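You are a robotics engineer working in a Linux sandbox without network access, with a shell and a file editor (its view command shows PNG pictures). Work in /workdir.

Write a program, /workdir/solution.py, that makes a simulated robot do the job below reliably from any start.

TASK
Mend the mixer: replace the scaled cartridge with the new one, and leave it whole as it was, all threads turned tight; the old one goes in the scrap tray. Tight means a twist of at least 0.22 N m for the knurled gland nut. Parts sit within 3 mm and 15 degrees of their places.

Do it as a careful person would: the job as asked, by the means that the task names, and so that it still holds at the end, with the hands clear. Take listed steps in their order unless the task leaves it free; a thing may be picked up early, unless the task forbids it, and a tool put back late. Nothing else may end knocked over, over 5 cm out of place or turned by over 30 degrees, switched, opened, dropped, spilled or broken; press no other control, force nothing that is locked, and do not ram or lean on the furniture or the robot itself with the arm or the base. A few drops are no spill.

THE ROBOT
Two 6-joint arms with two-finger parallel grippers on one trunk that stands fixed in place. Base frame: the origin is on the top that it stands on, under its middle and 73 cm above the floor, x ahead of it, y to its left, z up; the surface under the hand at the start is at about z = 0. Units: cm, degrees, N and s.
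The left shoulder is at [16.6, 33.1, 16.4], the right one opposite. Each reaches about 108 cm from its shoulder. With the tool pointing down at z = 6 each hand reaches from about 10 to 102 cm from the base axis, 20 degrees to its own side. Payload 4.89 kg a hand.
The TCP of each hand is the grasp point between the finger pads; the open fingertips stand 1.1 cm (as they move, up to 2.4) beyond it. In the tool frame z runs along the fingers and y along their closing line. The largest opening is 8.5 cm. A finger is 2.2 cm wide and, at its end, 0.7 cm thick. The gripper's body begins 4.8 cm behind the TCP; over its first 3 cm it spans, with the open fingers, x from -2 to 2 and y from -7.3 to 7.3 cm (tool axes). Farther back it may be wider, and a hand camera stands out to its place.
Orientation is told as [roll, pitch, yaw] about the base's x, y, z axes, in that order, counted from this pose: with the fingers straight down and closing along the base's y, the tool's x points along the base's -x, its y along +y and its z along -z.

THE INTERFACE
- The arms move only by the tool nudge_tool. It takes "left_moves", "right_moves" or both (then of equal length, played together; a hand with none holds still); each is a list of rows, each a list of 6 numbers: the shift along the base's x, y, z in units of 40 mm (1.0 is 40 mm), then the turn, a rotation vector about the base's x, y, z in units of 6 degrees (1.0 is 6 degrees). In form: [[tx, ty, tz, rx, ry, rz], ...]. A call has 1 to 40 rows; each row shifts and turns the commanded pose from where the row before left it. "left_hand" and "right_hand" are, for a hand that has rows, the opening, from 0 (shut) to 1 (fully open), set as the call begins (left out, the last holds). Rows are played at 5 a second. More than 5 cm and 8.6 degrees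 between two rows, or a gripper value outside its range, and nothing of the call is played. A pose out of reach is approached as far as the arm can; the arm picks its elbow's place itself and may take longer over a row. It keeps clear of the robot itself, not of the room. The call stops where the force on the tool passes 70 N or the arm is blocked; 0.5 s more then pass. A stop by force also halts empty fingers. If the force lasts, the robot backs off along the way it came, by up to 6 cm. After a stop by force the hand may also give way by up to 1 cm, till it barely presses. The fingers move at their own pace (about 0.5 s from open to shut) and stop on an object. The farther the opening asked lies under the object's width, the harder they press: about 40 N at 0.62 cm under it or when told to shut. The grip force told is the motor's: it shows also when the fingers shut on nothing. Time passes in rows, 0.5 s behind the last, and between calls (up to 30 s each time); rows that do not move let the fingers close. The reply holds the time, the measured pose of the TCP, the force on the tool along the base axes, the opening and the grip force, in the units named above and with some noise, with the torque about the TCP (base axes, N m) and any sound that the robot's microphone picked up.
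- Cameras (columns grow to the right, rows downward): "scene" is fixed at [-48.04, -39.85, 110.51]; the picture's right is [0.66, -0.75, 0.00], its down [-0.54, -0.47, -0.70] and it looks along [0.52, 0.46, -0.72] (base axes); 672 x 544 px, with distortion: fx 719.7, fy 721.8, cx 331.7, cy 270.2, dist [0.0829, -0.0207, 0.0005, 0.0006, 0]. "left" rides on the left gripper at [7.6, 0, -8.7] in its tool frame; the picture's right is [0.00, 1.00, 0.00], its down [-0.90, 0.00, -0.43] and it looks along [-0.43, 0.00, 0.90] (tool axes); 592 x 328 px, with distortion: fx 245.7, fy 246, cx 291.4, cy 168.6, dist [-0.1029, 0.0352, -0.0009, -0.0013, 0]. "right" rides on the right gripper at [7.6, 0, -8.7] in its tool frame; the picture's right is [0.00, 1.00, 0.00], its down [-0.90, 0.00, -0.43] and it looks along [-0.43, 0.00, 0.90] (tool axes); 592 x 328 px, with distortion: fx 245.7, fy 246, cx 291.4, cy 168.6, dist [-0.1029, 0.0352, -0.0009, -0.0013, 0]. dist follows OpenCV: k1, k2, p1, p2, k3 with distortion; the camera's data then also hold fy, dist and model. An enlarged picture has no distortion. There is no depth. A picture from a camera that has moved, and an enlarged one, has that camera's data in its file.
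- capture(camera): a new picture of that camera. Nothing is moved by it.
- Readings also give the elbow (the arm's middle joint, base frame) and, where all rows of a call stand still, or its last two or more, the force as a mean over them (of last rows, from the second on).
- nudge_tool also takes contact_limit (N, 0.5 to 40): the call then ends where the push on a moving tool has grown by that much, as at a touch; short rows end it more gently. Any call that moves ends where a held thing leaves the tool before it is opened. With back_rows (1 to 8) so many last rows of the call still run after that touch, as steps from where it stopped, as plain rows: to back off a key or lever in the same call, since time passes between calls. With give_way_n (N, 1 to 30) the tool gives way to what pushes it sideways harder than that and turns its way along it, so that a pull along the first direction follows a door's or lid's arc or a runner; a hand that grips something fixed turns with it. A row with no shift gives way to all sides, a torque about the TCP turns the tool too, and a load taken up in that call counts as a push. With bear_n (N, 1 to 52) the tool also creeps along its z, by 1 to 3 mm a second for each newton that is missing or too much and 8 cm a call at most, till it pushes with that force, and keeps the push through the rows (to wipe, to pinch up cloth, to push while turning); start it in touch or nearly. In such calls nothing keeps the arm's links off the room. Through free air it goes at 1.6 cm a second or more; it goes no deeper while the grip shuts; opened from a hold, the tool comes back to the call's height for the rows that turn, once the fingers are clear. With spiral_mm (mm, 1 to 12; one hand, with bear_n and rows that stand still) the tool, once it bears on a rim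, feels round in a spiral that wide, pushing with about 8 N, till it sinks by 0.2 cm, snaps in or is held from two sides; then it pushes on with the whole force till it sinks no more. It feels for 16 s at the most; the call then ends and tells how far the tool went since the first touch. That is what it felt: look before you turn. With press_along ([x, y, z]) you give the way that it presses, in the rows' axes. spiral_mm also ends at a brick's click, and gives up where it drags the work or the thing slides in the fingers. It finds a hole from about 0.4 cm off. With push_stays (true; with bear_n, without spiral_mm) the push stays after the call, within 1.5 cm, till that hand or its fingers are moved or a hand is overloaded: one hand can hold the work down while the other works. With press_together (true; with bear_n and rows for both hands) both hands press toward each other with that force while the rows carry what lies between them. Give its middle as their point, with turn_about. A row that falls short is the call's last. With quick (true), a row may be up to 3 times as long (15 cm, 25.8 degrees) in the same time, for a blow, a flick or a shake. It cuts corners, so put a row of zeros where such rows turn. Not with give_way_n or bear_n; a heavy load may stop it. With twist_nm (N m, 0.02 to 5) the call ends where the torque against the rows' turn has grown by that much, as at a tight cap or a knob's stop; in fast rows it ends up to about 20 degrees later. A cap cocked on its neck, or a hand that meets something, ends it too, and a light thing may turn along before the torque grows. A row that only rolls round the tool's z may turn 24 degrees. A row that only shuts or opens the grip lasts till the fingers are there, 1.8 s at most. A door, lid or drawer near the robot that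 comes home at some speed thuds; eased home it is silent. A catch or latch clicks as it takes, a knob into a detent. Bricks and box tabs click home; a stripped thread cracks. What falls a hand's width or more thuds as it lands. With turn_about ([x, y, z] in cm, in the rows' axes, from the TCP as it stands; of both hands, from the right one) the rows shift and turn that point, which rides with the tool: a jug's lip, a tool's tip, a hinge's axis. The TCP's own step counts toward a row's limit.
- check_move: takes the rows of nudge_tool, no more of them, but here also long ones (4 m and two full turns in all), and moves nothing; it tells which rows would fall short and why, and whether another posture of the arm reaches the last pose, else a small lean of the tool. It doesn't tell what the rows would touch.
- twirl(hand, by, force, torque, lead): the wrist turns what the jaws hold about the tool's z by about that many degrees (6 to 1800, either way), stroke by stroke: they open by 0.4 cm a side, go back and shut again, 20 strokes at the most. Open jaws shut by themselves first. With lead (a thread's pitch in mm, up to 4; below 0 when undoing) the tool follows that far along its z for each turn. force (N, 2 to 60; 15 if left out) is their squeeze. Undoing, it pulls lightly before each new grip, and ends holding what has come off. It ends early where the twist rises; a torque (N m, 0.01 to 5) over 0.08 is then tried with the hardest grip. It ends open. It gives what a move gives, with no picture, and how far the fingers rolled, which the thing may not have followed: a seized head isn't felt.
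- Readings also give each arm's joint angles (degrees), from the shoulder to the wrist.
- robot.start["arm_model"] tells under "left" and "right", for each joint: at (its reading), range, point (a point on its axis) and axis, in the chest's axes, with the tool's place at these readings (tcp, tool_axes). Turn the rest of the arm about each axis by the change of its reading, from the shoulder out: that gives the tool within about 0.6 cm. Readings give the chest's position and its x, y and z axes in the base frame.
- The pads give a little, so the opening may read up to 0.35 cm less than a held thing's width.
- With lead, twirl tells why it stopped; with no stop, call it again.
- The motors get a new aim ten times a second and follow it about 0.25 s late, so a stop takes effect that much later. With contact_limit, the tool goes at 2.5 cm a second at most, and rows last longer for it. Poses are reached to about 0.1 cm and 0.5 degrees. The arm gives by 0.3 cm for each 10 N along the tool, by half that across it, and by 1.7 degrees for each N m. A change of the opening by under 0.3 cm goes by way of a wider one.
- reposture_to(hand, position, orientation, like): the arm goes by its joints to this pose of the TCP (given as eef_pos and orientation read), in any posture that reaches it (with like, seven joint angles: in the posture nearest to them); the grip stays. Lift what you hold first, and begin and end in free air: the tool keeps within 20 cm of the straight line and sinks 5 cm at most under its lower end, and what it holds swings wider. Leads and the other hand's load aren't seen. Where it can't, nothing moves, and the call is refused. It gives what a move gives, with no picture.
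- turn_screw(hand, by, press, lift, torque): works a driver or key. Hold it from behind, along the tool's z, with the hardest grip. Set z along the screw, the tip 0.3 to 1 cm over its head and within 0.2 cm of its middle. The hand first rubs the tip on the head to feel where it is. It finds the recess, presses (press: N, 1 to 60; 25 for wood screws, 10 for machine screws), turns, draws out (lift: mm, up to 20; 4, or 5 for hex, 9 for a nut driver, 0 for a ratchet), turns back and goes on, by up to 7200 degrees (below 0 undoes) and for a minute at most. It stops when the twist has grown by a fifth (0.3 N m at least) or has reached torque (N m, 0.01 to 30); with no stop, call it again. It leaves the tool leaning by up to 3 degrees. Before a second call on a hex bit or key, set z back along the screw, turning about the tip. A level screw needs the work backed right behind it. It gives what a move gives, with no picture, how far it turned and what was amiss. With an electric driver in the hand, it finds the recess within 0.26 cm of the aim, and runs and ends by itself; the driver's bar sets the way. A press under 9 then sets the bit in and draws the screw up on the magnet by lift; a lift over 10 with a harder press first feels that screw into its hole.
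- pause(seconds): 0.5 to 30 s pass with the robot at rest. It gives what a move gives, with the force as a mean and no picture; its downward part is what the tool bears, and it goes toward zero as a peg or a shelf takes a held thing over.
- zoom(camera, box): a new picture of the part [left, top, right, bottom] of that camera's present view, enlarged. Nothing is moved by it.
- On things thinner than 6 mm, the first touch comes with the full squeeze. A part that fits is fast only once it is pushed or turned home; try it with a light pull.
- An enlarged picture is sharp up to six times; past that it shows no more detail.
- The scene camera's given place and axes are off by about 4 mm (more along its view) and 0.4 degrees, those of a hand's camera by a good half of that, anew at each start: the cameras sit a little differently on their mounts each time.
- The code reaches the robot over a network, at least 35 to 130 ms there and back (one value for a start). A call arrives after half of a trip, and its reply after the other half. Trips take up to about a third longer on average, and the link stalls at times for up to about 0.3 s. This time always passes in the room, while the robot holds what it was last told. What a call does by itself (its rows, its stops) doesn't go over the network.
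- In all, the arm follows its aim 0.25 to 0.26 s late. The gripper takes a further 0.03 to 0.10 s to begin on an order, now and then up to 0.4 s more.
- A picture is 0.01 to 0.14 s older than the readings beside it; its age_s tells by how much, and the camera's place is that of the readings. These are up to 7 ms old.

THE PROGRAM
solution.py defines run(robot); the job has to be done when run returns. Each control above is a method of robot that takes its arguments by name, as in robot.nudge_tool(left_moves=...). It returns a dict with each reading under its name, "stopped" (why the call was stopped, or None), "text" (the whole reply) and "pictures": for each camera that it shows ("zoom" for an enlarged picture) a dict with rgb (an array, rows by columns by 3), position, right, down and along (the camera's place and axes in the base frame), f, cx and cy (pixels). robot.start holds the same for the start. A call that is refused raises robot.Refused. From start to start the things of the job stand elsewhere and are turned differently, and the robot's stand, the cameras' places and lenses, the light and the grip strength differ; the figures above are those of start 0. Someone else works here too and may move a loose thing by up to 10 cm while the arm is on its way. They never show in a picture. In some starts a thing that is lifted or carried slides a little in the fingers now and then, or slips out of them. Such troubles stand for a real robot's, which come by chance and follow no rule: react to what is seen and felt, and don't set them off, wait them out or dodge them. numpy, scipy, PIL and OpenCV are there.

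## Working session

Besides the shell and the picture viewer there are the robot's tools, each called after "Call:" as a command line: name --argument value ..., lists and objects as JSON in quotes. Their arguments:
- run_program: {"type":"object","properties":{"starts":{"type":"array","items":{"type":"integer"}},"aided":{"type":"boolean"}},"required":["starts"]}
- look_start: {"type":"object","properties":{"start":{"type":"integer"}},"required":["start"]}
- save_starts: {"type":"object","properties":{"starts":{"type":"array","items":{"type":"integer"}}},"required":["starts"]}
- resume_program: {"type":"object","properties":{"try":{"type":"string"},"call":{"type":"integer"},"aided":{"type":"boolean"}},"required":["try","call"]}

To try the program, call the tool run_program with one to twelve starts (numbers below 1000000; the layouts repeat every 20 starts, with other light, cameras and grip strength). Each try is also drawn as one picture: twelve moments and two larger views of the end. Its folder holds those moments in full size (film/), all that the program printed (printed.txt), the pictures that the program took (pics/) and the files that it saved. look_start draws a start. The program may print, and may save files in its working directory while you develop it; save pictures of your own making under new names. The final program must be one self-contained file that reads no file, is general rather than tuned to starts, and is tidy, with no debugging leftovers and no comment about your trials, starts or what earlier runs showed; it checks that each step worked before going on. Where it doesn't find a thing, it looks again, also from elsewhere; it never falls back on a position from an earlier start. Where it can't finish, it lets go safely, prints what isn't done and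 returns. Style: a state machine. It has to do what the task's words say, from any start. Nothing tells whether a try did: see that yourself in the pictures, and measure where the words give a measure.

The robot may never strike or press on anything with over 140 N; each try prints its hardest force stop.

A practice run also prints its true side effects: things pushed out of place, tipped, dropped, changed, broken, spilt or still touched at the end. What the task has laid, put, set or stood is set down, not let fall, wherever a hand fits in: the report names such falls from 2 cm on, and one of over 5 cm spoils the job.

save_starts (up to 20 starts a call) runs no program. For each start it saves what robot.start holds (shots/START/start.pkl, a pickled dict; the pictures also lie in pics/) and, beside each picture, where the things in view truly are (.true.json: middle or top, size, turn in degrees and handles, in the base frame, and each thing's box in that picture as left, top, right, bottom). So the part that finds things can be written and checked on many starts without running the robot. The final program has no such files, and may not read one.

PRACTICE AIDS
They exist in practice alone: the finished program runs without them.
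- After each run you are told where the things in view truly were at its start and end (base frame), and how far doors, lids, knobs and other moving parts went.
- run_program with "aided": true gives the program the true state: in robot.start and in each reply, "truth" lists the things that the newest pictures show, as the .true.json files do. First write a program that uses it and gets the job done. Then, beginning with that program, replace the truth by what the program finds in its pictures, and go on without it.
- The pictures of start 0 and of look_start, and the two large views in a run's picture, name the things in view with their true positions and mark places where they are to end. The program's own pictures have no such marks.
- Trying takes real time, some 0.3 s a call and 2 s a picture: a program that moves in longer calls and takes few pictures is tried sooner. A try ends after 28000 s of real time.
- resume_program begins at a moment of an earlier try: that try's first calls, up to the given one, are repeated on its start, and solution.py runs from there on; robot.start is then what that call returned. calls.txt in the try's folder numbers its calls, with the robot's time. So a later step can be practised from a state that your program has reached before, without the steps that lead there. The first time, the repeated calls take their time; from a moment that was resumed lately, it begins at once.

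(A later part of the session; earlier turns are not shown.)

View /tmp/a.png

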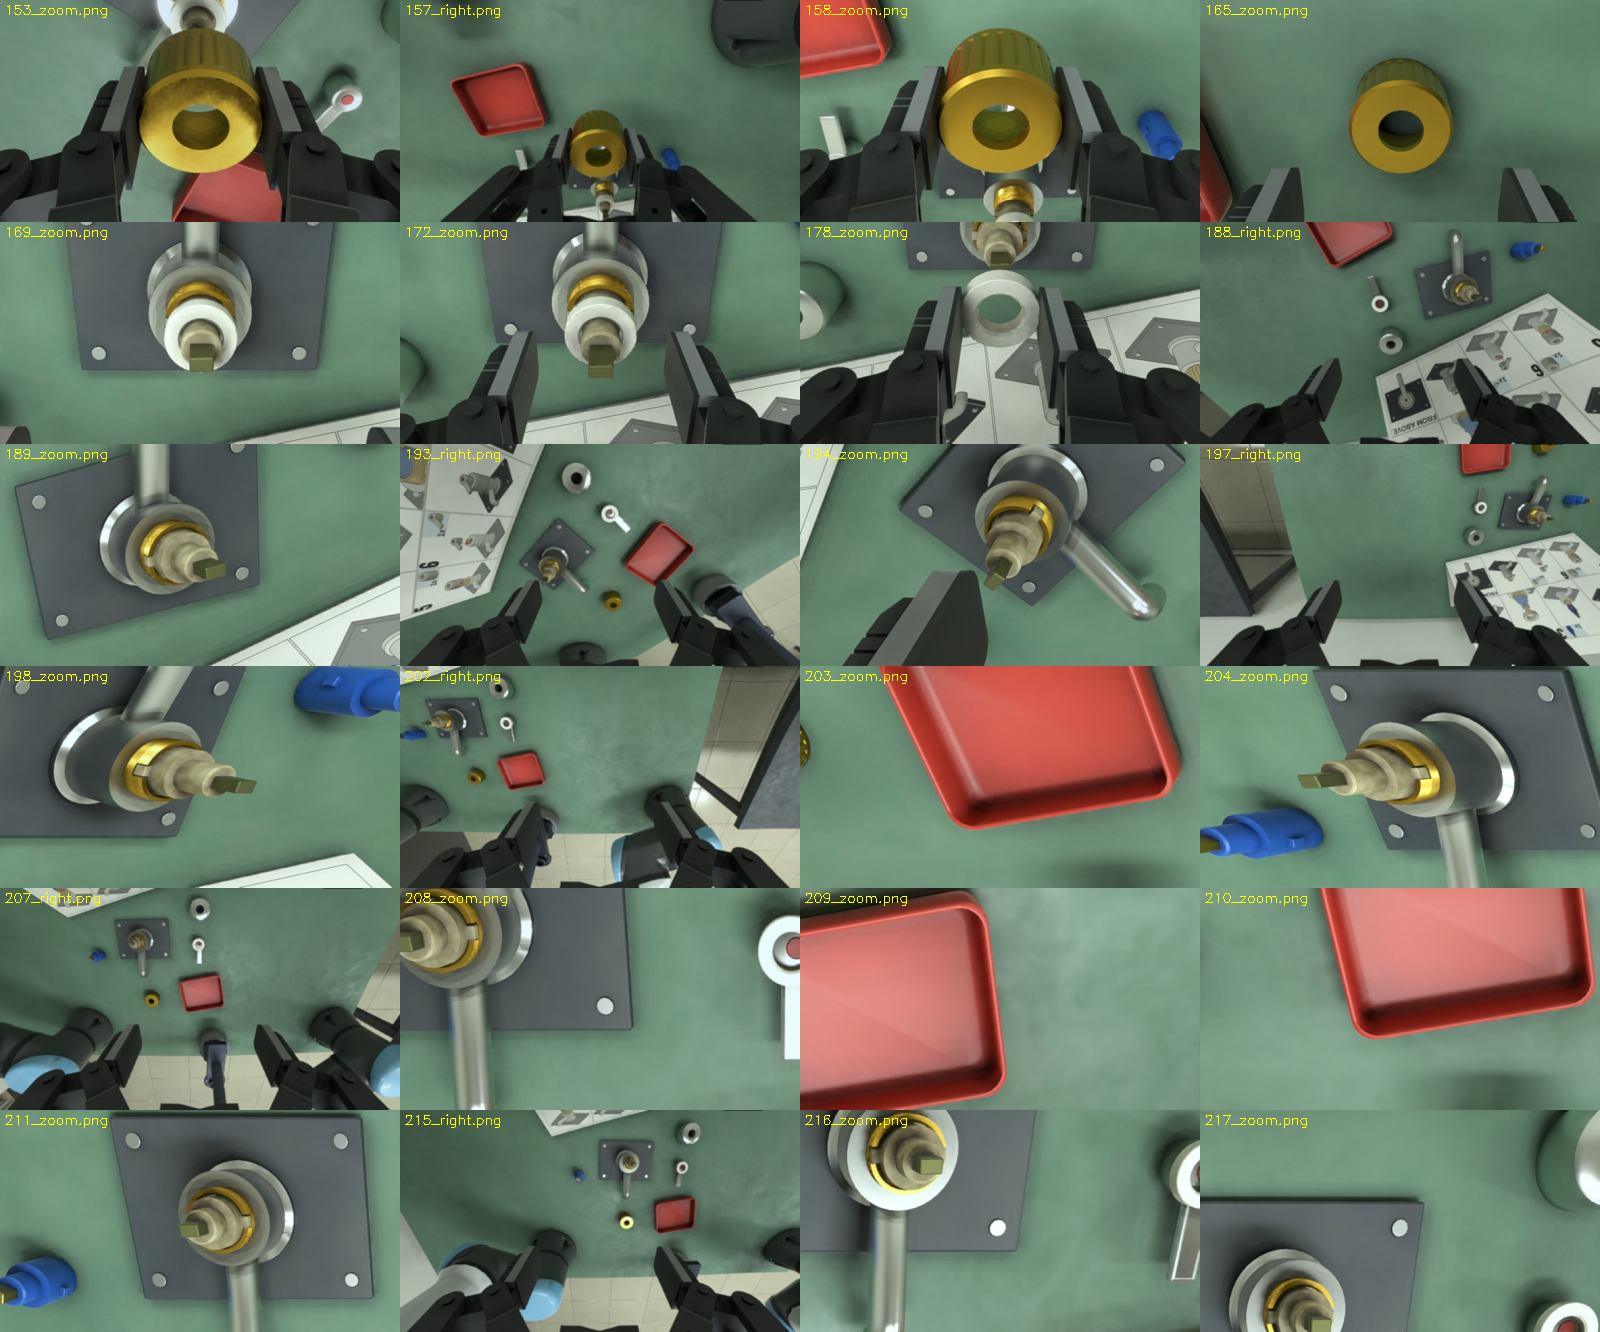

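```bash
cd /workdir; ls; wc -l src/*; cmp solution.py /tmp/final_039.py && echo same
```

```text
dev
pics
runs
shots
solution.py
src
start0
   83 src/10_geometry.py
  124 src/20_shapes.py
  173 src/30_vision.py
   80 src/33_room.py
  207 src/35_finding.py
  213 src/40_arm.py
   85 src/45_grasps.py
  488 src/50_job.py
 1453 total
same
```

```bash
cd /workdir; cat src/10_geometry* src/20_shapes* src/30_vision*
```

```text
"""Mend the mixer: strip it, change its cartridge and build it up again.

Lengths are in cm, angles in degrees, poses are 4 x 4 matrices in the base frame.
"""
import itertools
import math
import re
from collections import Counter
from dataclasses import dataclass, replace
from enum import Enum
from functools import cached_property

import cv2
import numpy as np
from scipy.optimize import least_squares
from scipy.spatial.transform import Rotation

UP = np.array([0., 0., 1.])


# ---------------------------------------------------------------- geometry

def turn(axes, *angles):
    return Rotation.from_euler(axes, angles if len(angles) > 1 else angles[0], degrees=True).as_matrix()


def frame(position=(0, 0, 0), rotation=np.eye(3)):
    pose = np.eye(4)
    pose[:3, :3], pose[:3, 3] = rotation, position
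    return pose


def apply(pose, points):
    return np.asarray(points, float) @ pose[:3, :3].T + pose[:3, 3]


def inverse(pose):
    return np.linalg.inv(pose)


def unit(vectors):
    vectors = np.asarray(vectors, float)
    return vectors / (np.linalg.norm(vectors, axis=-1, keepdims=True) + 1e-12)


def wrap(angle, period=360.):
    return (angle + period / 2) % period - period / 2


def bearing(vector):
    return math.degrees(math.atan2(vector[1], vector[0]))


def towards(angle):
    return np.array([math.cos(math.radians(angle)), math.sin(math.radians(angle)), 0.])


def angle_between(a, b):
    return math.degrees(math.acos(np.clip(unit(a) @ unit(b), -1, 1)))


def at_height(point, z):
    return np.array([point[0], point[1], z], float)


def apart(a, b):
    """Distance between two points as seen from above."""
    return math.hypot(a[0] - b[0], a[1] - b[1])


def grid(xs, ys):
    x, y = np.meshgrid(xs, ys, indexing='ij')
    return np.stack([x, y, np.zeros(x.shape)], -1)


def corners(low, high):
    return np.array(list(itertools.product(*zip(low, high))), float)


def prism(radius, top):
    return np.array([radius * towards(angle) + z * UP for angle in range(0, 360, 30) for z in (0, top)])


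# ---------------------------------------------------------------- shapes

class Shape:
    """A turned body with blocks on it, which knows the edges that a camera sees of it.

    profile: (radius, height) corners, anticlockwise; blocks: (middle, size) pairs;
    marks: (radius, height) of circles painted on faces that look up.
    """
    CELL, FACETS, SPACING = .02, 60, .15

    def __init__(self, profile=(), blocks=(), marks=()):
        self.profile = np.array(profile, float).reshape(-1, 2)
        self.blocks = [(np.array(middle, float), np.array(size, float) / 2) for middle, size in blocks]
        edges = [*self._turned_edges(), *self._block_edges()]
        edges += [self._circle(mark, (0, 1), (0, 1), True) for mark in marks]
        self.points, self.tangents, self.left, self.right, self.sharp = map(np.concatenate, zip(*edges))
        self.low, self.high = self.points.min(0), self.points.max(0)
        self.section = np.zeros((600, 200), np.uint8)
        if len(self.profile):
            cv2.fillPoly(self.section, [np.int32(self.profile / self.CELL + (0, 10))], 1)
            self.section = cv2.erode(self.section, np.ones((5, 5)))

    def _revolve(self, vector, shift=0.):
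        angles = (np.arange(self.FACETS) + shift) * 2 * np.pi / self.FACETS
        return np.c_[vector[0] * np.cos(angles), vector[0] * np.sin(angles), np.full(self.FACETS, vector[1])]

    def _circle(self, corner, left, right, sharp):
        along = self._revolve(corner, .5) - self._revolve(corner, -.5)
        return self._revolve(corner), along, self._revolve(left), self._revolve(right), np.full(self.FACETS, sharp)

    def _turned_edges(self):
        sides = np.roll(self.profile, -1, 0) - self.profile
        normals = unit(sides[:, ::-1] * (1, -1))
        for i, (corner, side, normal) in enumerate(zip(self.profile, sides, normals)):
            if corner[0] > 0:
                yield self._circle(corner, normals[i - 1], normal, normals[i - 1] @ normal < .75)
            if abs(normal[0]) > .5 and corner[0] > 0:
                count = math.ceil(np.linalg.norm(side) / self.SPACING)
                for k in range(count):
                    yield (self._revolve(corner + side * (k + .5) / count), self._revolve(side / count),
                           self._revolve(normal, -.5), self._revolve(normal, .5), np.zeros(self.FACETS, bool))

    def _block_edges(self):
        for middle, half in self.blocks:
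            for a, b, c in (np.roll(np.eye(3), k, 0) for k in range(3)):
                count = int(np.clip(2 * (half @ a) / self.SPACING, 2, 40))
                steps = (2 * np.arange(count)[:, None] + 1) / count - 1
                for left, right in ((b, c), (b, -c), (-b, c), (-b, -c)):
                    yield (middle + half * (steps * a + left + right),
                           *(np.tile(v, (count, 1)) for v in (2 * half * a / count, left, right)), np.ones(count, bool))

    def holds(self, points):
        rows = np.clip(points[..., 2] / self.CELL + 10, 0, len(self.section) - 1)
        columns = np.minimum(np.hypot(points[..., 0], points[..., 1]) / self.CELL, self.section.shape[1] - 1)
        inside = self.section[rows.astype(int), columns.astype(int)] > 0
        for middle, half in self.blocks:
            inside |= (np.abs(points - middle) < half - 2 * self.CELL).all(-1)
        return inside

    def hides(self, pose, points, eye, depth=6.):
        """Which points have this shape within some depth before them, as seen from the eye."""
        local = inverse(pose)
        points, eye = apply(local, points), apply(local, eye)
        steps = depth * np.linspace(0, 1, 36)[:, None] ** 1.6
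        return self.holds(points[:, None] + steps * unit(eye - points)[:, None]).any(1)

    def outline(self, pose, eye):
        """Points and tangents of the edges seen from the eye."""
        sight = apply(inverse(pose), eye) - self.points
        left, right = (sight * self.left).sum(1) > 0, (sight * self.right).sum(1) > 0
        chosen = (left != right) | (self.sharp & left)
        points, tangents = apply(pose, self.points[chosen]), self.tangents[chosen] @ pose[:3, :3].T
        seen = ~self.hides(pose, points, eye)
        return points[seen], tangents[seen]


def shoulder(radius, top, rounding):
    """The corners of a rounded upper rim."""
    angles = np.linspace(0, np.pi / 2, 5)
    return [(radius - rounding * (1 - math.cos(a)), top - rounding * (1 - math.sin(a))) for a in angles]


def disc(radius):
    return Shape(marks=[(radius, 0)])


@dataclass(frozen=True)
class Kind:
    """What is known of a part. Its own frame has the origin on the axis at its foot, and z up the axis."""
    name: str
    shape: Shape
    colour: str
    seat: float         # height of its foot in the mixer
    hold: float         # height of the TCP over its foot when it is held
    width: float        # the opening that holds it
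    period: int         # it looks the same after this turn about its axis; 0: after any
    rests: tuple        # the other ways in which it can lie on a level, as tilt and turn about its axis
    grips: tuple        # how it is taken when it lies: point between the pads, their line (None: across), opening


BODY = Shape([(1.27, .8), (2.4, .8), (2.4, 5), (1.6, 5), (1.6, 6.3), (1.27, 6.3)])
CARTRIDGE = Shape([(0, 0), (1.24, 0), (1.24, 3.17), (.77, 3.17), (.77, 5.05), (0, 5.05)],
                  [((0, 0, 5.7), (.56, .85, 1.4)), ((0, 0, 1.81), (.49, 3.08, .58))])
NEW = Kind('new cartridge', CARTRIDGE,
           'blue', seat=4., hold=5.9, width=1.6, period=180, rests=((90, 0), (90, 45), (90, -45), (105, 0)),
           grips=(((0, 0, 4.6), None, 1.6), ((0, 0, 1.2), None, 2.75)))
OLD = replace(NEW, name='scaled cartridge', colour='cream')
RING = Kind('pressure ring', Shape([(.85, 0), (1.48, 0), (1.48, .76), (.85, .76)]),
            'pale', seat=7.2, hold=2.52, width=2.9, period=0, rests=((90, 0),),
            grips=(((0, 0, .38), None, 2.9), ((0, 0, .6), None, 2.9)))
NUT = Kind('gland nut', Shape([(1.7, 0), (2.03, 0), (2.03, 2.85), (1.89, 2.99), (.89, 2.99), (.89, 2.72), (1.7, 2.72)]),
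           'brass', seat=5.4, hold=3.05, width=4.05, period=0, rests=((90, 0), (180, 0)),
           grips=(((0, 0, 1.6), None, 4.05),))
DOME = Kind('dome', Shape([(2.13, 0), (2.39, 0), *shoulder(2.39, 3.9, .56),
                           (.94, 3.9), (.94, 3.6), (1.7, 3.6), (2.13, 3.1)]),
            'pale', seat=5., hold=3.5, width=4.7, period=0, rests=NUT.rests,
            grips=(((0, 0, 1.9), None, 4.7),))
LEVER = Kind('lever', Shape([(0, 0), (1.29, 0), *shoulder(1.29, 2.11, .17), (0, 2.11)],
                            [((-3.1, 0, 1.65), (4.1, 1.4, .4))], [(.47, 2.14)]),
             'pale', seat=9., hold=2.55, width=2.6, period=360, rests=((90, 97), (90, -97), (180, 0), (90, 0)),
             grips=(((0, 0, 1.55), (0, 1, 0), 2.6),
                    ((-1.93, 0, 1.55), (1, 0, 0), 6.45), ((-1.93, 0, 1.05), (1, 0, 0), 6.45)))


# ---------------------------------------------------------------- pictures

FINGERTIPS = ((0, 1., 2.6, 4.7, 6.5, 8.5), (2.4, 2.43, 2.39, 2.16, 1.77, 1.1))
HAND_CAMERA = frame((7.55, 0, -8.68), turn('YZ', -25.5, 90))
# Bounds of the tints, counted from the tint of the table.
COLOURS = {'table': ((-.1, -.12, -9), (.1, .12, 9)),
           'red': ((.4, -.35, -9), (9, 9, 9)),
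           'blue': ((-9, .4, -9), (.12, 9, 9)),
           'brass': ((.2, -9, -9), (.8, -.4, 9)),
           'cream': ((.2, -.4, -.5), (.45, 0, 9)),
           'pale': ((.12, -.05, -.15), (.4, .35, 9)),
           'dark': ((.1, .08, -9), (.4, .35, -.05)),
           'slate': ((.1, .12, -9), (.25, .25, 9))}


def fingertip(opening):
    """How far the fingertips stand beyond the TCP."""
    return float(np.interp(opening, *FINGERTIPS))


def tint(rgb):
    """Red over green, blue over green and brightness, as logarithms."""
    logs = np.log(np.asarray(rgb, np.float32) + 6)
    return np.stack([logs[..., 0] - logs[..., 1], logs[..., 2] - logs[..., 1], logs.mean(-1)], -1)


def sample(image, pixels):
    pixels = np.asarray(pixels, np.float32)
    flat = pixels.reshape(-1, pixels.shape[-2], 2)
    return cv2.remap(image, flat, None, cv2.INTER_LINEAR).reshape(pixels.shape[:-1] + image.shape[2:])


@dataclass
class Camera:
    """What is learnt of the hand camera: its pose in the tool frame, and the tint that it gives the table."""
    mount: np.ndarray
    table: np.ndarray = None


class View:
    """A picture of the hand camera, freed of distortion, with the pose of the tool that took it."""

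    def __init__(self, picture, camera, tool, opening):
        self.f, self.middle = picture['f'], np.array([picture['cx'], picture['cy']])
        self.camera, self.tool, self.opening, self.rgb = camera, tool, opening, picture['rgb']
        self.remount(camera.mount)
        if 'dist' in picture:
            real, ideal = (np.array([[self.f, 0, self.middle[0]], [0, fy, self.middle[1]], [0, 0, 1]])
                           for fy in (picture['fy'], self.f))
            self.rgb = cv2.undistort(self.rgb, real, np.array(picture['dist'], float), None, ideal)
        self.size = np.array(self.rgb.shape[1::-1])
        self._blurred = {}

    def remount(self, mount):
        camera = self.tool @ mount
        self.eye, self.axes = camera[:3, 3], camera[:3, :3]

    def project(self, points):
        local = (points - self.eye) @ self.axes
        return self.middle + self.f * local[..., :2] / np.maximum(local[..., 2:], .1)

    def scale(self, point):
        """Pixels to the cm at a point."""
        return self.f / max((point - self.eye) @ self.axes[:, 2], .1)

    def on_level(self, pixels, z):
        local = (np.asarray(pixels, float) - self.middle) / self.f
        rays = local @ self.axes[:, :2].T + self.axes[:, 2]
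        return self.eye + rays * (z - self.eye[2]) / np.minimum(rays[..., 2:], -.05)

    def shows(self, points):
        """Which points lie in the picture and not behind the fingers."""
        pixels = self.project(points)
        inside = ((pixels > 3) & (pixels < self.size - 4)).all(-1)
        local = inverse(self.tool)
        eye = apply(local, self.eye)
        rays = apply(local, points) - eye
        past = np.maximum(rays[..., 2] / (fingertip(self.opening) + .1 - eye[2]), rays[..., 0] / (-1.2 - eye[0]))
        passing = eye + rays / np.maximum(past, 1)[..., None]
        return inside & ~((passing[..., 0] < 1.25) & (np.abs(passing[..., 1]) > self.opening / 2 - .03))

    @cached_property
    def tints(self):
        return tint(cv2.GaussianBlur(self.rgb.astype(np.float32), (0, 0), 1.))

    def coloured(self, colour):
        """A mask of the pixels that have a colour."""
        low, high = COLOURS[colour] + self.camera.table
        return ((self.tints > low) & (self.tints < high)).all(-1).astype(np.float32)

    @cached_property
    def edges(self):
        """Thin edges: each pixel holds strength * (cos, sin) of twice the direction across its edge."""
        image = cv2.GaussianBlur(self.rgb.astype(np.float32), (0, 0), 1.)
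        image /= cv2.GaussianBlur(image.mean(2), (0, 0), 12)[..., None] + 25
        dx, dy = cv2.Sobel(image, -1, 1, 0) / 8, cv2.Sobel(image, -1, 0, 1) / 8
        best = np.argmax(dx * dx + dy * dy, 2)[..., None]
        dx, dy = np.take_along_axis(dx, best, 2)[..., 0], np.take_along_axis(dy, best, 2)[..., 0]
        size = np.hypot(dx, dy) + 1e-6
        faint = max(2.5 * float(np.median(size)), .006)
        thin = cv2.Canny(np.int16(dx * 1e4), np.int16(dy * 1e4), faint * 1e4, faint * 1.6e4, L2gradient=True) > 0
        strength = thin / (size * (size + faint))
        return np.dstack([(dx * dx - dy * dy) * strength, 2 * dx * dy * strength])

    def edge_strength(self, pixels, normals, blur):
        """Near 1 where an edge with that normal runs through the pixel, 0 where none is within the blur."""
        if blur not in self._blurred:
            self._blurred[blur] = cv2.GaussianBlur(self.edges, (0, 0), blur) * np.float32(blur * math.sqrt(2 * np.pi))
        found = sample(self._blurred[blur], pixels)
        x, y = normals[..., 0], normals[..., 1]
        return np.clip(found[..., 0] * (x * x - y * y) + found[..., 1] * 2 * x * y, 0, 1)

    def outline(self, shape, pose, others=()):
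        """A shape's edges in this picture: points, pixels, normals and the share of each in the whole outline."""
        points, tangents = shape.outline(pose, self.eye)
        along = self.project(points + tangents) - self.project(points)
        lengths = np.linalg.norm(along, axis=1)
        shown = self.shows(points)
        for other in others:
            shown &= ~other[0].hides(other[1], points, self.eye)
        shares = lengths[shown] / max(lengths[shown].sum(), .6 * lengths.sum(), 1e-6)
        return points[shown], self.project(points[shown]), unit(along[shown, ::-1] * (1, -1)), shares


def match(shape, pose, view, others=()):
    """How much of a shape's outline the picture bears out, from 0 to 1."""
    points, pixels, normals, shares = view.outline(shape, pose, others)
    return float(view.edge_strength(pixels, normals, 1.5) @ shares) if len(points) else 0.


def shift(shape, pose, view, shifts, blur):
    """The pose, moved by the one of some shifts at which the shape matches best, and that rough match."""
    points, _, normals, shares = view.outline(shape, pose)
    if len(points) < 8:
        return pose, 0.
    every = math.ceil(len(points) / 120)
    pixels = view.project(points[::every] + shifts[:, None])
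    scores = view.edge_strength(pixels, normals[::every], max(1.5, round(blur))) @ shares[::every] * every
    return frame(shifts[scores.argmax()]) @ pose, scores.max()


def settle(shape, pose, views, freedom, reach=.15, axes=np.eye(3), others=()):
    """Draws a shape's outline onto the edges within reach of it.

    freedom: how far the pose may be off, as three shifts along and three turns about the axes.
    """
    slack = np.array(freedom, float) * np.repeat([1, np.pi / 180], 3)
    used = np.zeros(6)
    steps = np.linspace(-2.5, 2.5, 21)
    for progress in np.r_[np.linspace(0, 1, 8), 1, 1]:
        pivot = apply(pose, (0, 0, (shape.low[2] + shape.high[2]) / 2))
        normal_matrix, pull = np.eye(6), -used
        for view in views:
            points, pixels, normals, shares = view.outline(shape, pose, others)
            if len(points) < 8:
                continue
            blur = max(reach * view.scale(pivot), 1.5) ** (1 - progress) * 1.5 ** progress
            found = view.edge_strength(pixels[:, None] + blur * steps[:, None] * normals[:, None], normals[:, None], .8)
            found = found * np.exp(-steps ** 2 / 2)
            weights = 150 * shares * np.minimum(found.sum(1) * blur / 8, 1) / blur ** 2
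            offsets = blur * (found @ steps) / (found.sum(1) + 1e-6)
            depth = (points - view.eye) @ view.axes[:, 2]
            slope = np.c_[view.f * normals, -((pixels - view.middle) * normals).sum(1)] @ view.axes.T / depth[:, None]
            jacobian = np.c_[slope @ axes, np.cross(points - pivot, slope) @ axes] * slack
            normal_matrix = normal_matrix + jacobian.T @ (jacobian * weights[:, None])
            pull = pull + jacobian.T @ (weights * offsets)
        step = np.linalg.solve(normal_matrix, pull)
        used = used + step
        move, spin = (step * slack).reshape(2, 3) @ axes.T
        pose = frame(pivot + move, Rotation.from_rotvec(spin).as_matrix()) @ frame(-pivot) @ pose
    return pose
```

```bash
cd /workdir; cat src/33_room* src/35_finding*
```

```text
# ---------------------------------------------------------------- the room

PLATE, TRAY, LEAFLET = (10., 14., .8), (12., 10., 2.5), (19.3, 42., 26.5)
TRAY_FLOOR = .4
CELL = .5
MAP = grid(np.arange(-5, 72, CELL), np.arange(-55, 58, CELL))


class Solid:
    """The convex hull of something that stands on the table."""
    WAYS = np.array([turn('ZY', around, -up)[:, 0] for around in range(0, 360, 15) for up in (0, 20, 45, 70, 90)])

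    def __init__(self, pose, points):
        self.points = apply(pose, points)
        self.ways = self.WAYS @ turn('z', bearing(pose[:3, 0])).T
        self.extent = (self.points @ self.ways.T).max(0)

    def distance(self, points):
        return (points @ self.ways.T - self.extent).max(-1)

    def shadow(self, view, border=0):
        """A mask of what it hides in a picture."""
        mask = np.zeros(view.size[::-1], np.uint8)
        pixels = view.project(self.points[(self.points - view.eye) @ view.axes[:, 2] > 1])
        if len(pixels):
            cv2.fillConvexPoly(mask, cv2.convexHull(np.int32(pixels)), 1)
        return cv2.dilate(mask, np.ones((2 * border + 1,) * 2))


def block(size):
    return corners((-size[0] / 2, -size[1] / 2, 0), (size[0] / 2, size[1] / 2, size[2]))


def beyond(pose, size, points):
    """How far points lie outside a rectangle on the table; below 0 inside it."""
    return (np.abs(apply(inverse(pose), points)) - np.divide(size, 2))[..., :2].max(-1)


class Room:
    """Where things were last seen, and where the table is bare."""

    def __init__(self, bare, mixer, tray, leaflet):
        self.bare, self.mixer, self.tray, self.leaflet = bare, mixer, tray, leaflet
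        self.parts = {}
        far_edge = MAP[bare.sum(1) > 20, 0, 0].max()
        self.wall = Solid(frame((far_edge + 50, 0, 0)), block((100, 300, 200)))

    def seat(self, kind):
        return self.mixer @ frame(kind.seat * UP)

    def on_mixer(self, pose):
        return apart(pose[:3, 3], self.mixer[:3, 3]) < 2.5 and pose[2, 3] > 3.4

    def in_tray(self, point):
        return beyond(self.tray, TRAY, point) < -.3

    def level(self, point):
        """The height at which something rests there."""
        return PLATE[2] if beyond(self.mixer, PLATE, point) < 0 else TRAY_FLOOR if self.in_tray(point) else 0.

    def rule_out(self, point):
        """Notes that the table is not bare round a point."""
        self.bare[np.linalg.norm(MAP - at_height(point, 0), axis=-1) < 3] = 0

    def leaflet_solid(self):
        tent = block(LEAFLET)
        tent[tent[:, 2] > 0, 0] = 0
        return Solid(self.leaflet, tent)

    def tall_things(self, but=None):
        fixed = [self.leaflet_solid(), Solid(self.mixer, np.r_[prism(2.5, 5), prism(1.7, 6.4)]),
                 Solid(self.mixer, corners((-9.6, -.9, 2.5), (0, .9, 4.5))), Solid(frame(), prism(4.5, 12))]
        return fixed + [Solid(pose, kind.shape.points) for kind, pose in self.parts.items() if kind is not but]

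    def things(self, but=None):
        rim = [Solid(self.tray, corners(low, (6, 5, TRAY[2])) * flip)
               for low in ((5.6, -5, 0), (-6, 4.6, 0)) for flip in ((1, 1, 1), (-1, -1, 1))]
        return [*self.tall_things(but), *rim, Solid(self.mixer, block(PLATE)), self.wall]


# ---------------------------------------------------------------- finding

SEEN, SURE = .5, .6     # the match from which a part counts as seen, and from which no better one is sought
DOUBT = .08             # by how much an unusual pose has to match better than a usual one
MARKS = [(disc(.39), (x, y, .9)) for x in (-3.8, 3.8) for y in (-5.8, 5.8)] + [(disc(.47), (-.08, 0, 11.14))]


def table_tint(views):
    """The table fills most of the space before the robot."""
    points = grid(np.arange(10, 45), np.arange(-25, 35))
    tints = [sample(view.tints, view.project(points))[view.shows(points)] for view in views]
    return np.median(np.concatenate(tints), 0)


def share(views, colour, points):
    """For each point, in what share of the pictures that show it it has a colour."""
    shown = np.array([view.shows(points) for view in views])
    hits = np.array([sample(view.coloured(colour), view.project(points)) for view in views])
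    return ((hits * shown).sum(0) / np.maximum(shown.sum(0), 1)).astype(np.float32)


def find_box(inside, around, size, least):
    """The pose of the rectangle that has most of one map inside it and of another round it, or None."""
    span = np.arange(-(half := int(math.hypot(*size[:2]) / 2 / CELL) + 4), half + 1) * CELL
    best, found = least, None
    for yaw in range(-90, 90, 2):
        gap = beyond(frame(rotation=turn('z', yaw)), size, grid(span, span))
        means = [cv2.filter2D(image, -1, zone / np.float32(zone.sum()), borderType=cv2.BORDER_CONSTANT)
                 for image, zone in ((inside, gap < 0), (around, np.abs(gap - .75) < .75))]
        score = means[0] * means[1]
        if score.max() > best:
            best, found = score.max(), frame(MAP.reshape(-1, 3)[score.argmax()], turn('z', yaw))
    return found


def find_bare(views):
    """A map of where any picture shows the table itself."""
    return np.float32(share(views, 'table', MAP) > .1)


def find_tray(views):
    red = share(views, 'red', MAP + TRAY[2] * UP)
    return find_box(red, 1 - red, TRAY, .5)


def find_leaflet(bare):
    return find_box(1 - bare, bare, LEAFLET, .3)


def find_plate(views, bare):
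    return find_box(share(views, 'dark', MAP + PLATE[2] * UP), bare, PLATE, .25)


def slide(shape, pose, view, reach, step):
    """The pose, moved over the table to where the shape matches best, and that match."""
    shifts = grid(*[np.arange(-reach, reach + step / 2, step)] * 2).reshape(-1, 3)
    return shift(shape, pose, view, shifts, step * view.scale(pose[:3, 3]))


def sight_marks(view, mixer):
    """The plate's screws and the lever's dot: where each is on the mixer, and where in the picture."""
    for shape, point in MARKS:
        pose, _ = slide(shape, frame(apply(mixer, point)), view, 1., .08)
        pose = settle(shape, pose, [view], (.3, .3, 0, 0, 0, 0), .08)
        if match(shape, pose, view) > .62:
            yield view, point, view.project(pose[:3, 3])


def calibrate(sightings, mixer):
    """The camera's mount and the mixer's pose that agree best with the sightings, and how many of them agree."""
    def poses(values):
        return (HAND_CAMERA @ frame(values[:3], turn('xyz', *values[3:6])),
                frame((*values[6:8], 0)) @ mixer @ frame(rotation=turn('z', values[8])))

    def misses(values):
        mount, pose = poses(values)
        for view, _, _ in sightings:
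            view.remount(mount)
        pixels = [view.project(apply(pose, point)) - pixel for view, point, pixel in sightings]
        return np.r_[np.ravel(pixels) / .4, values / (.2, .2, .33, .25, .25, .25, 1, 1, 3)]

    best = least_squares(misses, np.zeros(9), loss='soft_l1').x
    return *poses(best), int((np.abs(misses(best)[:-9]).reshape(-1, 2).max(1) < 3).sum())


def face_spout(mixer, view):
    """Of the plate's two ways round, the one in which the lever points along -x, as the spout does."""
    return max((mixer @ frame(rotation=turn('z', yaw)) for yaw in (0, 180)),
               key=lambda pose: slide(LEVER.shape, pose @ frame(LEVER.seat * UP), view, 1., .1)[1])


def middle(kind, pose):
    return apply(pose, kind.shape.high[2] / 2 * UP)


def put_down(kind, rotation, point, level):
    """The pose of a part that is turned so and rests on a level, with its middle over a point."""
    lowest = (kind.shape.points @ rotation[2]).min()
    return frame(at_height(point - middle(kind, frame(rotation=rotation)), level - lowest), rotation)


def resting_turns(kind):
    for tilt, roll in ((0, 0), *kind.rests):
        for yaw in range(0, 360 if tilt % 180 else max(kind.period, 1), 15):
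            yield turn('ZYZ', yaw, tilt, roll)


def patches(kind, view, room):
    """Where the table holds patches of a part's colour and size that nothing else accounts for."""
    mask = np.uint8(view.coloured(kind.colour))
    for solid in room.tall_things(but=kind):
        mask[solid.shadow(view, 5) > 0] = 0
    gap = 2 * int(.15 * view.f / view.eye[2]) + 1
    _, _, stats, centres = cv2.connectedComponentsWithStats(cv2.morphologyEx(mask, cv2.MORPH_OPEN, np.ones((gap, gap))))
    for area, point in zip(stats[1:, cv2.CC_STAT_AREA], view.on_level(centres[1:], 1.5)):
        inside = (point[:2] > MAP[0, 0, :2]).all() and (point[:2] < MAP[-1, -1, :2]).all()
        if inside and 1 < area / view.scale(point) ** 2 < 40 and view.shows(point):
            yield point


def best(fits):
    return max(fits, key=lambda fit: fit[1], default=(None, 0.))


def likeliest(fits, count):
    return [pose for pose, _ in sorted(fits, key=lambda fit: -fit[1])[:count]]


def refit(kind, pose, view, reach):
    """The pose of a part that rests about so within some reach, or propped up by something, and its match."""
    lying = abs(pose[2, 2]) < .9
    lean, spin = 5 if lying and kind.period else 0, 10 if lying or kind.period else 0
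    pose, _ = slide(kind.shape, pose, view, reach, reach / 12)
    fits = []
    for freedom, doubt in (((.4, .4, 0, lean, lean, spin), 0), ((.4, .4, .3, 10, 10, spin), DOUBT)):
        for near in (.3, .1):
            pose = settle(kind.shape, pose, [view], freedom, near)
        if not doubt or -.15 < apply(pose, kind.shape.points)[:, 2].min() < PLATE[2] + .15:
            fits.append((pose, match(kind.shape, pose, view) - doubt))
    return best(fits)


def has_colour(kind, pose, view):
    """Whether a fit has the part's colour; the plate looks as pale where it shines, but keeps its slate hue."""
    inside = Solid(pose, kind.shape.points).shadow(view)
    own, slate = ((view.coloured(colour) * inside).sum() for colour in (kind.colour, 'slate'))
    return own > .2 * inside.sum() and slate < .75 * inside.sum()


def lies_free(kind, pose, view, room):
    """Whether a fit has the part's colour, and table, plate or tray round it; a drawing on the leaflet has not."""
    solid, border = Solid(pose, kind.shape.points), int(.4 * view.scale(pose[:3, 3]))
    around = solid.shadow(view, 2 * border) - solid.shadow(view, border)
    ground = np.max([view.coloured(colour) for colour in ('table', 'dark', 'red')], 0)
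    gap = min(other.distance(middle(kind, pose)) for other in room.tall_things(but=kind))
    return gap > .5 and has_colour(kind, pose, view) and (ground * around).sum() > .5 * around.sum()


def find_resting(kind, point, view, room):
    """The pose of a part that rests in any way near a point, and its match."""
    guesses = [put_down(kind, rotation, point, room.level(point)) for rotation in resting_turns(kind)]
    rough = [slide(kind.shape, pose, view, 2.4, .2) for pose in guesses]
    fits = [refit(kind, pose, view, .6) for pose in likeliest(rough, 8)]
    return best(fit for fit in fits if lies_free(kind, fit[0], view, room))


def find_on_mixer(kind, view, room):
    """The pose of a part that sits on the mixer, home or not, and its match."""
    lifts, body = np.outer(np.arange(-.2, 3.6, .05), UP), [(BODY, room.mixer)]
    rough = [shift(kind.shape, room.seat(kind) @ frame(rotation=turn('z', yaw)), view, lifts, 2.)
             for yaw in range(0, max(kind.period, 1), 15)]
    pose = settle(kind.shape, best(rough)[0], [view], (.01, .01, .3, .3, .3, 8 if kind.period else 0), .1, others=body)
    home = pose[2, 3] < kind.seat + .6
    fits = [(pose, match(kind.shape, pose, view, body) - (0 if home else DOUBT))]
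    if fits[0][1] < SURE or not home:
        fits += cocked_fits(kind, pose[:3, :3], view, room)
    return best(fits)


def cocked_fits(kind, rotation, view, room):
    """Poses in which a part may hang aslant on the mixer, and their matches."""
    seat, body = room.seat(kind)[:3, 3], [(BODY, room.mixer)]
    shifts = np.concatenate([grid(*[np.arange(-1.6, 1.7, .2)] * 2).reshape(-1, 3) + lift * UP for lift in (1, 2, 3, 4)])
    leans = [turn('ZYZ', way, tilt, -way) for tilt in (10, 25, 40) for way in range(0, 360, 30)]
    rough = [shift(kind.shape, frame(seat, lean @ rotation), view, shifts, .15 * view.scale(seat)) for lean in leans]
    for pose in [room.parts[kind], *likeliest(rough, 5)]:
        for near in (.3, .1):
            pose = settle(kind.shape, pose, [view], (.4, .4, .6, 10, 10, 10 if kind.period else 0), near, others=body)
        if pose[2, 3] > kind.seat + .4 and room.on_mixer(pose) and has_colour(kind, pose, view):
            yield pose, match(kind.shape, pose, view, body) - DOUBT


def find_in_hand(kind, pose, view):
    """The pose of a held part that should be about there, and its match.

    It slides mostly along the fingers; more than that is believed only if it matches clearly better.
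    """
    axes, spin = view.tool[:3, :3], 5 if kind.period else 0
    fits = []
    for across, freedom, doubt in ((0, (.01, .04, .3, 0, 0, spin), 0), (.6, (.2, .04, .3, 1, 6, spin), DOUBT)):
        slips = grid(np.arange(-across, across + .01, .075), np.arange(-.9, .91, .075)).reshape(-1, 3)
        shifts = slips[:, (0, 2, 1)] @ axes.T
        fit = settle(kind.shape, shift(kind.shape, pose, view, shifts, 2.)[0], [view], freedom, .1, axes)
        fits.append((fit, match(kind.shape, fit, view) - doubt))
    return best(fits)
```

```bash
cd /workdir; cat src/40_arm* src/45_grasps*
```

```text
# ---------------------------------------------------------------- the arms

WIDEST = 8.5
FINGERS_DOWN = np.diag([-1., 1., -1.])
ARM_LENGTH, WRIST_LENGTH, WRIST_OFFSET = 81.7, 24.2, 13.3
LEAN = 30               # how far the hand may lean any way; further only along the arm, and away from its camera
GIVE = .04              # how far the arm gives along the tool for each N


class Slipped(Exception):
    """The part has left the fingers."""


class Stuck(Exception):
    """The job can't go on."""


@dataclass(frozen=True, eq=False)
class Stance:
    """A pose of the tool. The yaw is not wrapped, as the wrist's turn has ends; the pitch lifts the camera's side."""
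    position: np.ndarray
    yaw: float = 0.
    pitch: float = 0.

    @cached_property
    def pose(self):
        return frame(self.position, turn('ZY', self.yaw, self.pitch) @ FINGERS_DOWN)

    @property
    def height(self):
        return self.position[2]

    def at(self, height):
        return Stance(at_height(self.position, height), self.yaw, self.pitch)

    def raised(self, by):
        return self.at(self.height + by)

    def above(self, height):
        return self.at(max(self.height, height))

    def turned_to(self, yaw):
        return Stance(self.position, yaw, self.pitch)

    def eased(self):
        return Stance(self.position, self.yaw, min(self.pitch, LEAN))

    def way_through(self, goals, step, angle):
        """The stances on the straight lines from goal to goal, at most a step and an angle apart."""
        marks = [np.r_[stance.position, stance.yaw, stance.pitch] for stance in (self, *goals)]
        way = []
        for start, end in zip(marks, marks[1:]):
            count = math.ceil(max(np.linalg.norm((end - start)[:3]) / step, np.linalg.norm((end - start)[3:]) / angle))
            way += [Stance(values[:3], *values[3:]) for values in np.linspace(start, end, count + 1)[1:]]
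        return way or [self]


def row_between(start, end):
    """The row that leads from one pose to another."""
    spin = Rotation.from_matrix((end @ inverse(start))[:3, :3]).as_rotvec(degrees=True)
    return np.r_[(end - start)[:3, 3] / 4, spin / 6].tolist()


class Arm:
    """One arm: its last readings, and the pose that it was last told to take."""
    STILL = [0.] * 6

    def __init__(self, robot, side):
        self.robot, self.side, self.sign = robot, side, 1 if side == 'right' else -1
        self.shoulder = np.add(robot.start['chest position'], robot.start['arm_model'][side]['point'][0])
        self.base = at_height(self.shoulder, 0)
        self.camera = Camera(HAND_CAMERA)
        self.sounds = []
        self._read(robot.start)
        self._aim_here()

    def _read(self, reply):
        self.position = np.array(reply[f'{self.side}_eef_pos'], float)
        self.pose = frame(self.position, turn('xyz', *reply[f'{self.side}_orientation']) @ FINGERS_DOWN)
        self.opening, self.squeeze = reply[f'{self.side}_width'], reply[f'{self.side}_gripper_force']
        self.force, self.torque = np.array(reply[f'{self.side}_contact_force']), reply[f'{self.side}_ft_torque']
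        self.joints = reply[f'{self.side}_joint angles']
        self.sounds += re.findall(r'\b(?:snap|pop|crack)\b', ' '.join(re.findall(r'heard:.*', reply['text'])))

    def _aim_here(self):
        about = self.sign * (self.joints[0] - self.joints[6])
        yaw = about + wrap(bearing(self.pose[:3, 1]) - 90 - about)
        self.aim = self.pose @ frame(-GIVE * (self.force @ self.pose[:3, 2]) * UP)
        self.stance = Stance(self.aim[:3, 3], yaw, math.degrees(math.asin(self.pose[2, 0])))

    def _call(self, control, may_stop=False, **arguments):
        """Runs a control of the robot, and tells why it stopped early, if it did."""
        reply = control(**arguments)
        self._read(reply)
        stop = reply['stopped']
        if stop:
            self._aim_here()
            if 'left the tool' in stop:
                raise Slipped
            if not may_stop and not {'contact_limit', 'twist_nm', 'bear_n'} & set(arguments):
                raise Stuck(f'the arm was stopped: {stop}')
        return stop

    def _nudge(self, rows, opening=None, **options):
        if opening is not None:
            options[f'{self.side}_hand'] = min(opening / WIDEST, 1.)
        return self._call(self.robot.nudge_tool, **{f'{self.side}_moves': rows}, **options)

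    def heading(self, stance):
        """The way that the arm points; it is also the yaw at which the wrist's turn is in the middle of its range."""
        span = apply(stance.pose, -WRIST_LENGTH * UP) - self.base
        return bearing(span) - self.sign * math.degrees(math.asin(min(1, WRIST_OFFSET / math.hypot(*span[:2]))))

    def unwound(self, stance):
        heading = self.heading(stance)
        return stance.turned_to(heading + wrap(stance.yaw - heading))

    def balls(self, stance, opening):
        """The fingers, gripper, camera and wrist as balls: their middles and radii. The last is the forearm's end."""
        tip, half = fingertip(opening), opening / 2
        fingers = [(x, half + .35, tip - .4, .4) for x in (-.7, 0, .7)]
        fingers += [(x, half + .4, tip - 1.3, .6) for x in (-.5, .5)]
        fingers += [(0, half + .8, tip - 3, 1.2), (0, half + 1.4, -3, 1.6), (0, max(half + 1, 3), -6.3, 2.2)]
        body = [(0, 0, -7, 2.5), (0, 0, -12, 4.3), (0, 0, -18, 4.5), (0, 0, -WRIST_LENGTH, 5.5), (7.5, 0, -10, 3)]
        local = np.r_[fingers, np.multiply(fingers, (1, -1, 1, 1)), body]
        aside = self.sign * towards(self.heading(stance) - 90)
        bend = apply(stance.pose, -WRIST_LENGTH * UP) + 10 * self.sign * unit(np.cross(stance.pose[:3, 2], aside))
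        wrist = bend + np.outer((0, 6, 16, WRIST_OFFSET), aside)
        return np.r_[apply(stance.pose, local[:, :3]), wrist], np.r_[local[:, 3], [5.5] * len(wrist)]

    def allows(self, stance):
        """Whether arm and wrist reach so far, with the bulk of the hand above the table and clear of the forearm."""
        middles, radii = self.balls(stance, WIDEST)
        heading = self.heading(stance)
        return (np.linalg.norm(middles[-1] - self.shoulder) < ARM_LENGTH - 1
                and abs(stance.yaw - heading) < 166
                and abs(stance.pose[:3, 2] @ towards(heading + 90)) < .55
                and (middles[:, 2] - radii)[radii > 2].min() > 1)

    def _rows(self, goals, step, angle):
        poses = [self.aim] + [stance.pose for stance in self.stance.way_through(goals, step, angle)]
        return list(map(row_between, poses, poses[1:]))

    def reaches(self, *goals):
        reply = self.robot.check_move(**{f'{self.side}_moves': self._rows(goals, 15, 30)})
        return 'every row is in reach' in reply['text']

    def move(self, goal, step=4., via=(), **options):
        """Moves straight to a stance, by at most a step in each row. Tells why it stopped early, if it did."""
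        rows = self._rows([*via, goal], step, 7)
        for first in range(0, len(rows), 40):
            if stop := self._nudge(rows[first:first + 40], **options):
                return stop
        miss = self.position - goal.position
        if np.linalg.norm(miss) > 3:
            self._aim_here()
            raise Stuck('a place is out of reach')
        # The next move makes up for a clear miss in free air, and for part of a small one after a fine move.
        trust = 1 if np.linalg.norm(miss) > .3 + .2 * step else .4 if step < 1 else 0
        free = np.linalg.norm(self.force) <= 4
        self.stance = Stance(goal.position + free * trust * miss, goal.yaw, goal.pitch)
        self.aim = self.stance.pose

    def roll(self, by, **options):
        """Turns the upright tool about its axis, anticlockwise from above."""
        count = math.ceil(abs(by) / 20 + 1e-6)
        stop = self._nudge([[0, 0, 0, 0, 0, by / count / 6]] * count, **options)
        if not stop:
            self.stance = self.stance.turned_to(self.stance.yaw + by)
            self.aim = frame(self.aim[:3, 3], turn('z', by) @ self.aim[:3, :3])
        return stop

    def set_opening(self, opening):
        self._nudge([self.STILL], opening)

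    def shut(self):
        """Shuts the fingers, and tells whether that went without a stop."""
        return not self._nudge([self.STILL], 0, may_stop=True)

    def bear(self, force, rows=(STILL,) * 3, **options):
        """Pushes along the tool with a force."""
        self._nudge(list(rows), bear_n=force, **options)
        self._aim_here()

    def wait(self, seconds):
        self._call(self.robot.pause, seconds=seconds)

    def mean_twist(self):
        """The torque that resists a clockwise turn; single readings shake too much."""
        torques = [self.torque[2]]
        for _ in range(5):
            self.wait(.5)
            torques.append(self.torque[2])
        return np.mean(torques)

    def look(self):
        return View(self.robot.capture(camera=self.side)['pictures'][self.side], self.camera, self.pose, self.opening)

    def look_at(self, point, reach):
        """An enlarged picture of all within some reach of a point."""
        lens = self.robot.start['pictures'][self.side]
        size = np.array(lens['rgb'].shape[1::-1])
        x, y, depth = apply(inverse(self.pose @ self.camera.mount), point)
        slope = np.clip(np.array([x, y]) / max(depth, 1), -1.5, 1.5)
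        square = slope @ slope
        bulge = 1 + lens['dist'][0] * square + lens['dist'][1] * square ** 2
        pixel = (lens['cx'], lens['cy']) + lens['f'] * slope * bulge
        half = size * np.clip(reach * lens['f'] / max(depth, 1) / size[1], .08, .5)
        pixel = np.clip(pixel, half, size - half)
        reply = self.robot.zoom(camera=self.side, box=[int(v) for v in (*(pixel - half), *(pixel + half))])
        return View(reply['pictures']['zoom'], self.camera, self.pose, self.opening)


# ---------------------------------------------------------------- grasps

YAWS = sorted(range(-165, 181, 15), key=abs)
DETOUR = 1.             # the cost of a grasp that only moves a part to a better place


@dataclass(frozen=True, eq=False)
class Grasp:
    """A way to take a part."""
    stance: Stance
    width: float
    resting: np.ndarray     # how the part is turned when it is set down, for a hand without yaw
    cost: float
    direct: bool = False    # whether it holds the part as is needed to fit it

    @property
    def opening(self):
        return min(self.width + 2, WIDEST)

    def distance(self, other):
        """How unlike another grasp it is; 20 degrees count as much as 1 cm."""
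        a, b = self.stance, other.stance
        return (np.linalg.norm(a.position - b.position) + math.hypot(a.yaw - b.yaw, a.pitch - b.pitch) / 20
                + abs(self.width - other.width) + abs(self.cost - other.cost))


def upright(pose):
    return pose[2, 2] > .97


def direct_grasps(kind, pose):
    """From straight above; the lever only with its arm between the fingers."""
    facing = bearing(pose[:3, 0])
    for rank, yaw in enumerate(np.add(facing, (0, 15, -15, 180)) if kind is LEVER else YAWS):
        stance = Stance(apply(pose, kind.hold * UP), yaw)
        yield Grasp(stance, kind.width, turn('z', facing - yaw), .01 * rank, direct=True)


def pinches(kind, pose):
    """Where fingers that close along a level line hold a part: the point between them, the hand's yaw and the width."""
    axis, length = pose[:3, 2], kind.shape.high[2]
    for point, line, width in (*kind.grips, (length / 2 * UP, UP, length)):
        if line is None:
            yaws = [bearing(axis)] if abs(axis[2]) < .97 else range(0, 180, 30)
        else:
            line = pose[:3, :3] @ line
            yaws = [bearing(line) + 90] if abs(line[2]) < .3 else []
        yield from ((point, yaw + flip, width) for yaw in yaws for flip in (0, 180))


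def righting(kind, rotation):
    """The swing about y that stands a part up, or lays it on its side if it is upside down; 0 if there is none."""
    x, y, z = rotation[:, 2]
    swing = math.degrees(math.atan2(-x, z))
    if upright(rotation) or abs(y) > .3:
        return 0
    if abs(swing) > 135:
        return 0 if kind is LEVER and abs(rotation[1, 0]) < .9 else (swing - 90) % 360
    # The ring is too low for a hand that leans far: it is set down aslant, and settles by itself.
    return min(swing, 2 * LEAN) if kind is RING else swing


def grip_depth(kind, rotation, point, pitch):
    """How far fingers with that pitch can reach past a point of a resting part and still clear the table."""
    height = apply(put_down(kind, rotation, np.zeros(3), 0), point)[2]
    return min((height - .1 - 1.1 * abs(math.sin(math.radians(pitch)))) / math.cos(math.radians(pitch)), 1.2)


def other_grasps(kind, pose):
    """Those that help a fallen part to its feet, and those that only move a part."""
    for rank, (point, yaw, width) in enumerate(pinches(kind, pose)):
        rotation = turn('z', -yaw) @ pose[:3, :3]
        ways = [(lean * LEAN, 0, DETOUR + .2 * abs(lean)) for lean in (0, .5, -.5, 1, -1)]
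        if swing := righting(kind, rotation):
            ways.append((np.clip(-swing, -LEAN, 45), swing, 0))
        for pitch, swing, cost in ways:
            resting = turn('y', swing) @ rotation
            depth = min(grip_depth(kind, rotation, point, pitch), grip_depth(kind, resting, point, pitch + swing))
            if depth > .2 and -LEAN <= pitch + swing < 80:
                position = apply(Stance(apply(pose, point), yaw, pitch).pose, (depth - fingertip(width)) * UP)
                if kind is LEVER and swing and pose[2, 2] < -.9:
                    position += .5 * towards(yaw)       # only a pad's low corner meets the arm of an overturned lever
                yield Grasp(Stance(position, yaw, pitch), width, resting, cost + .01 * rank)
```

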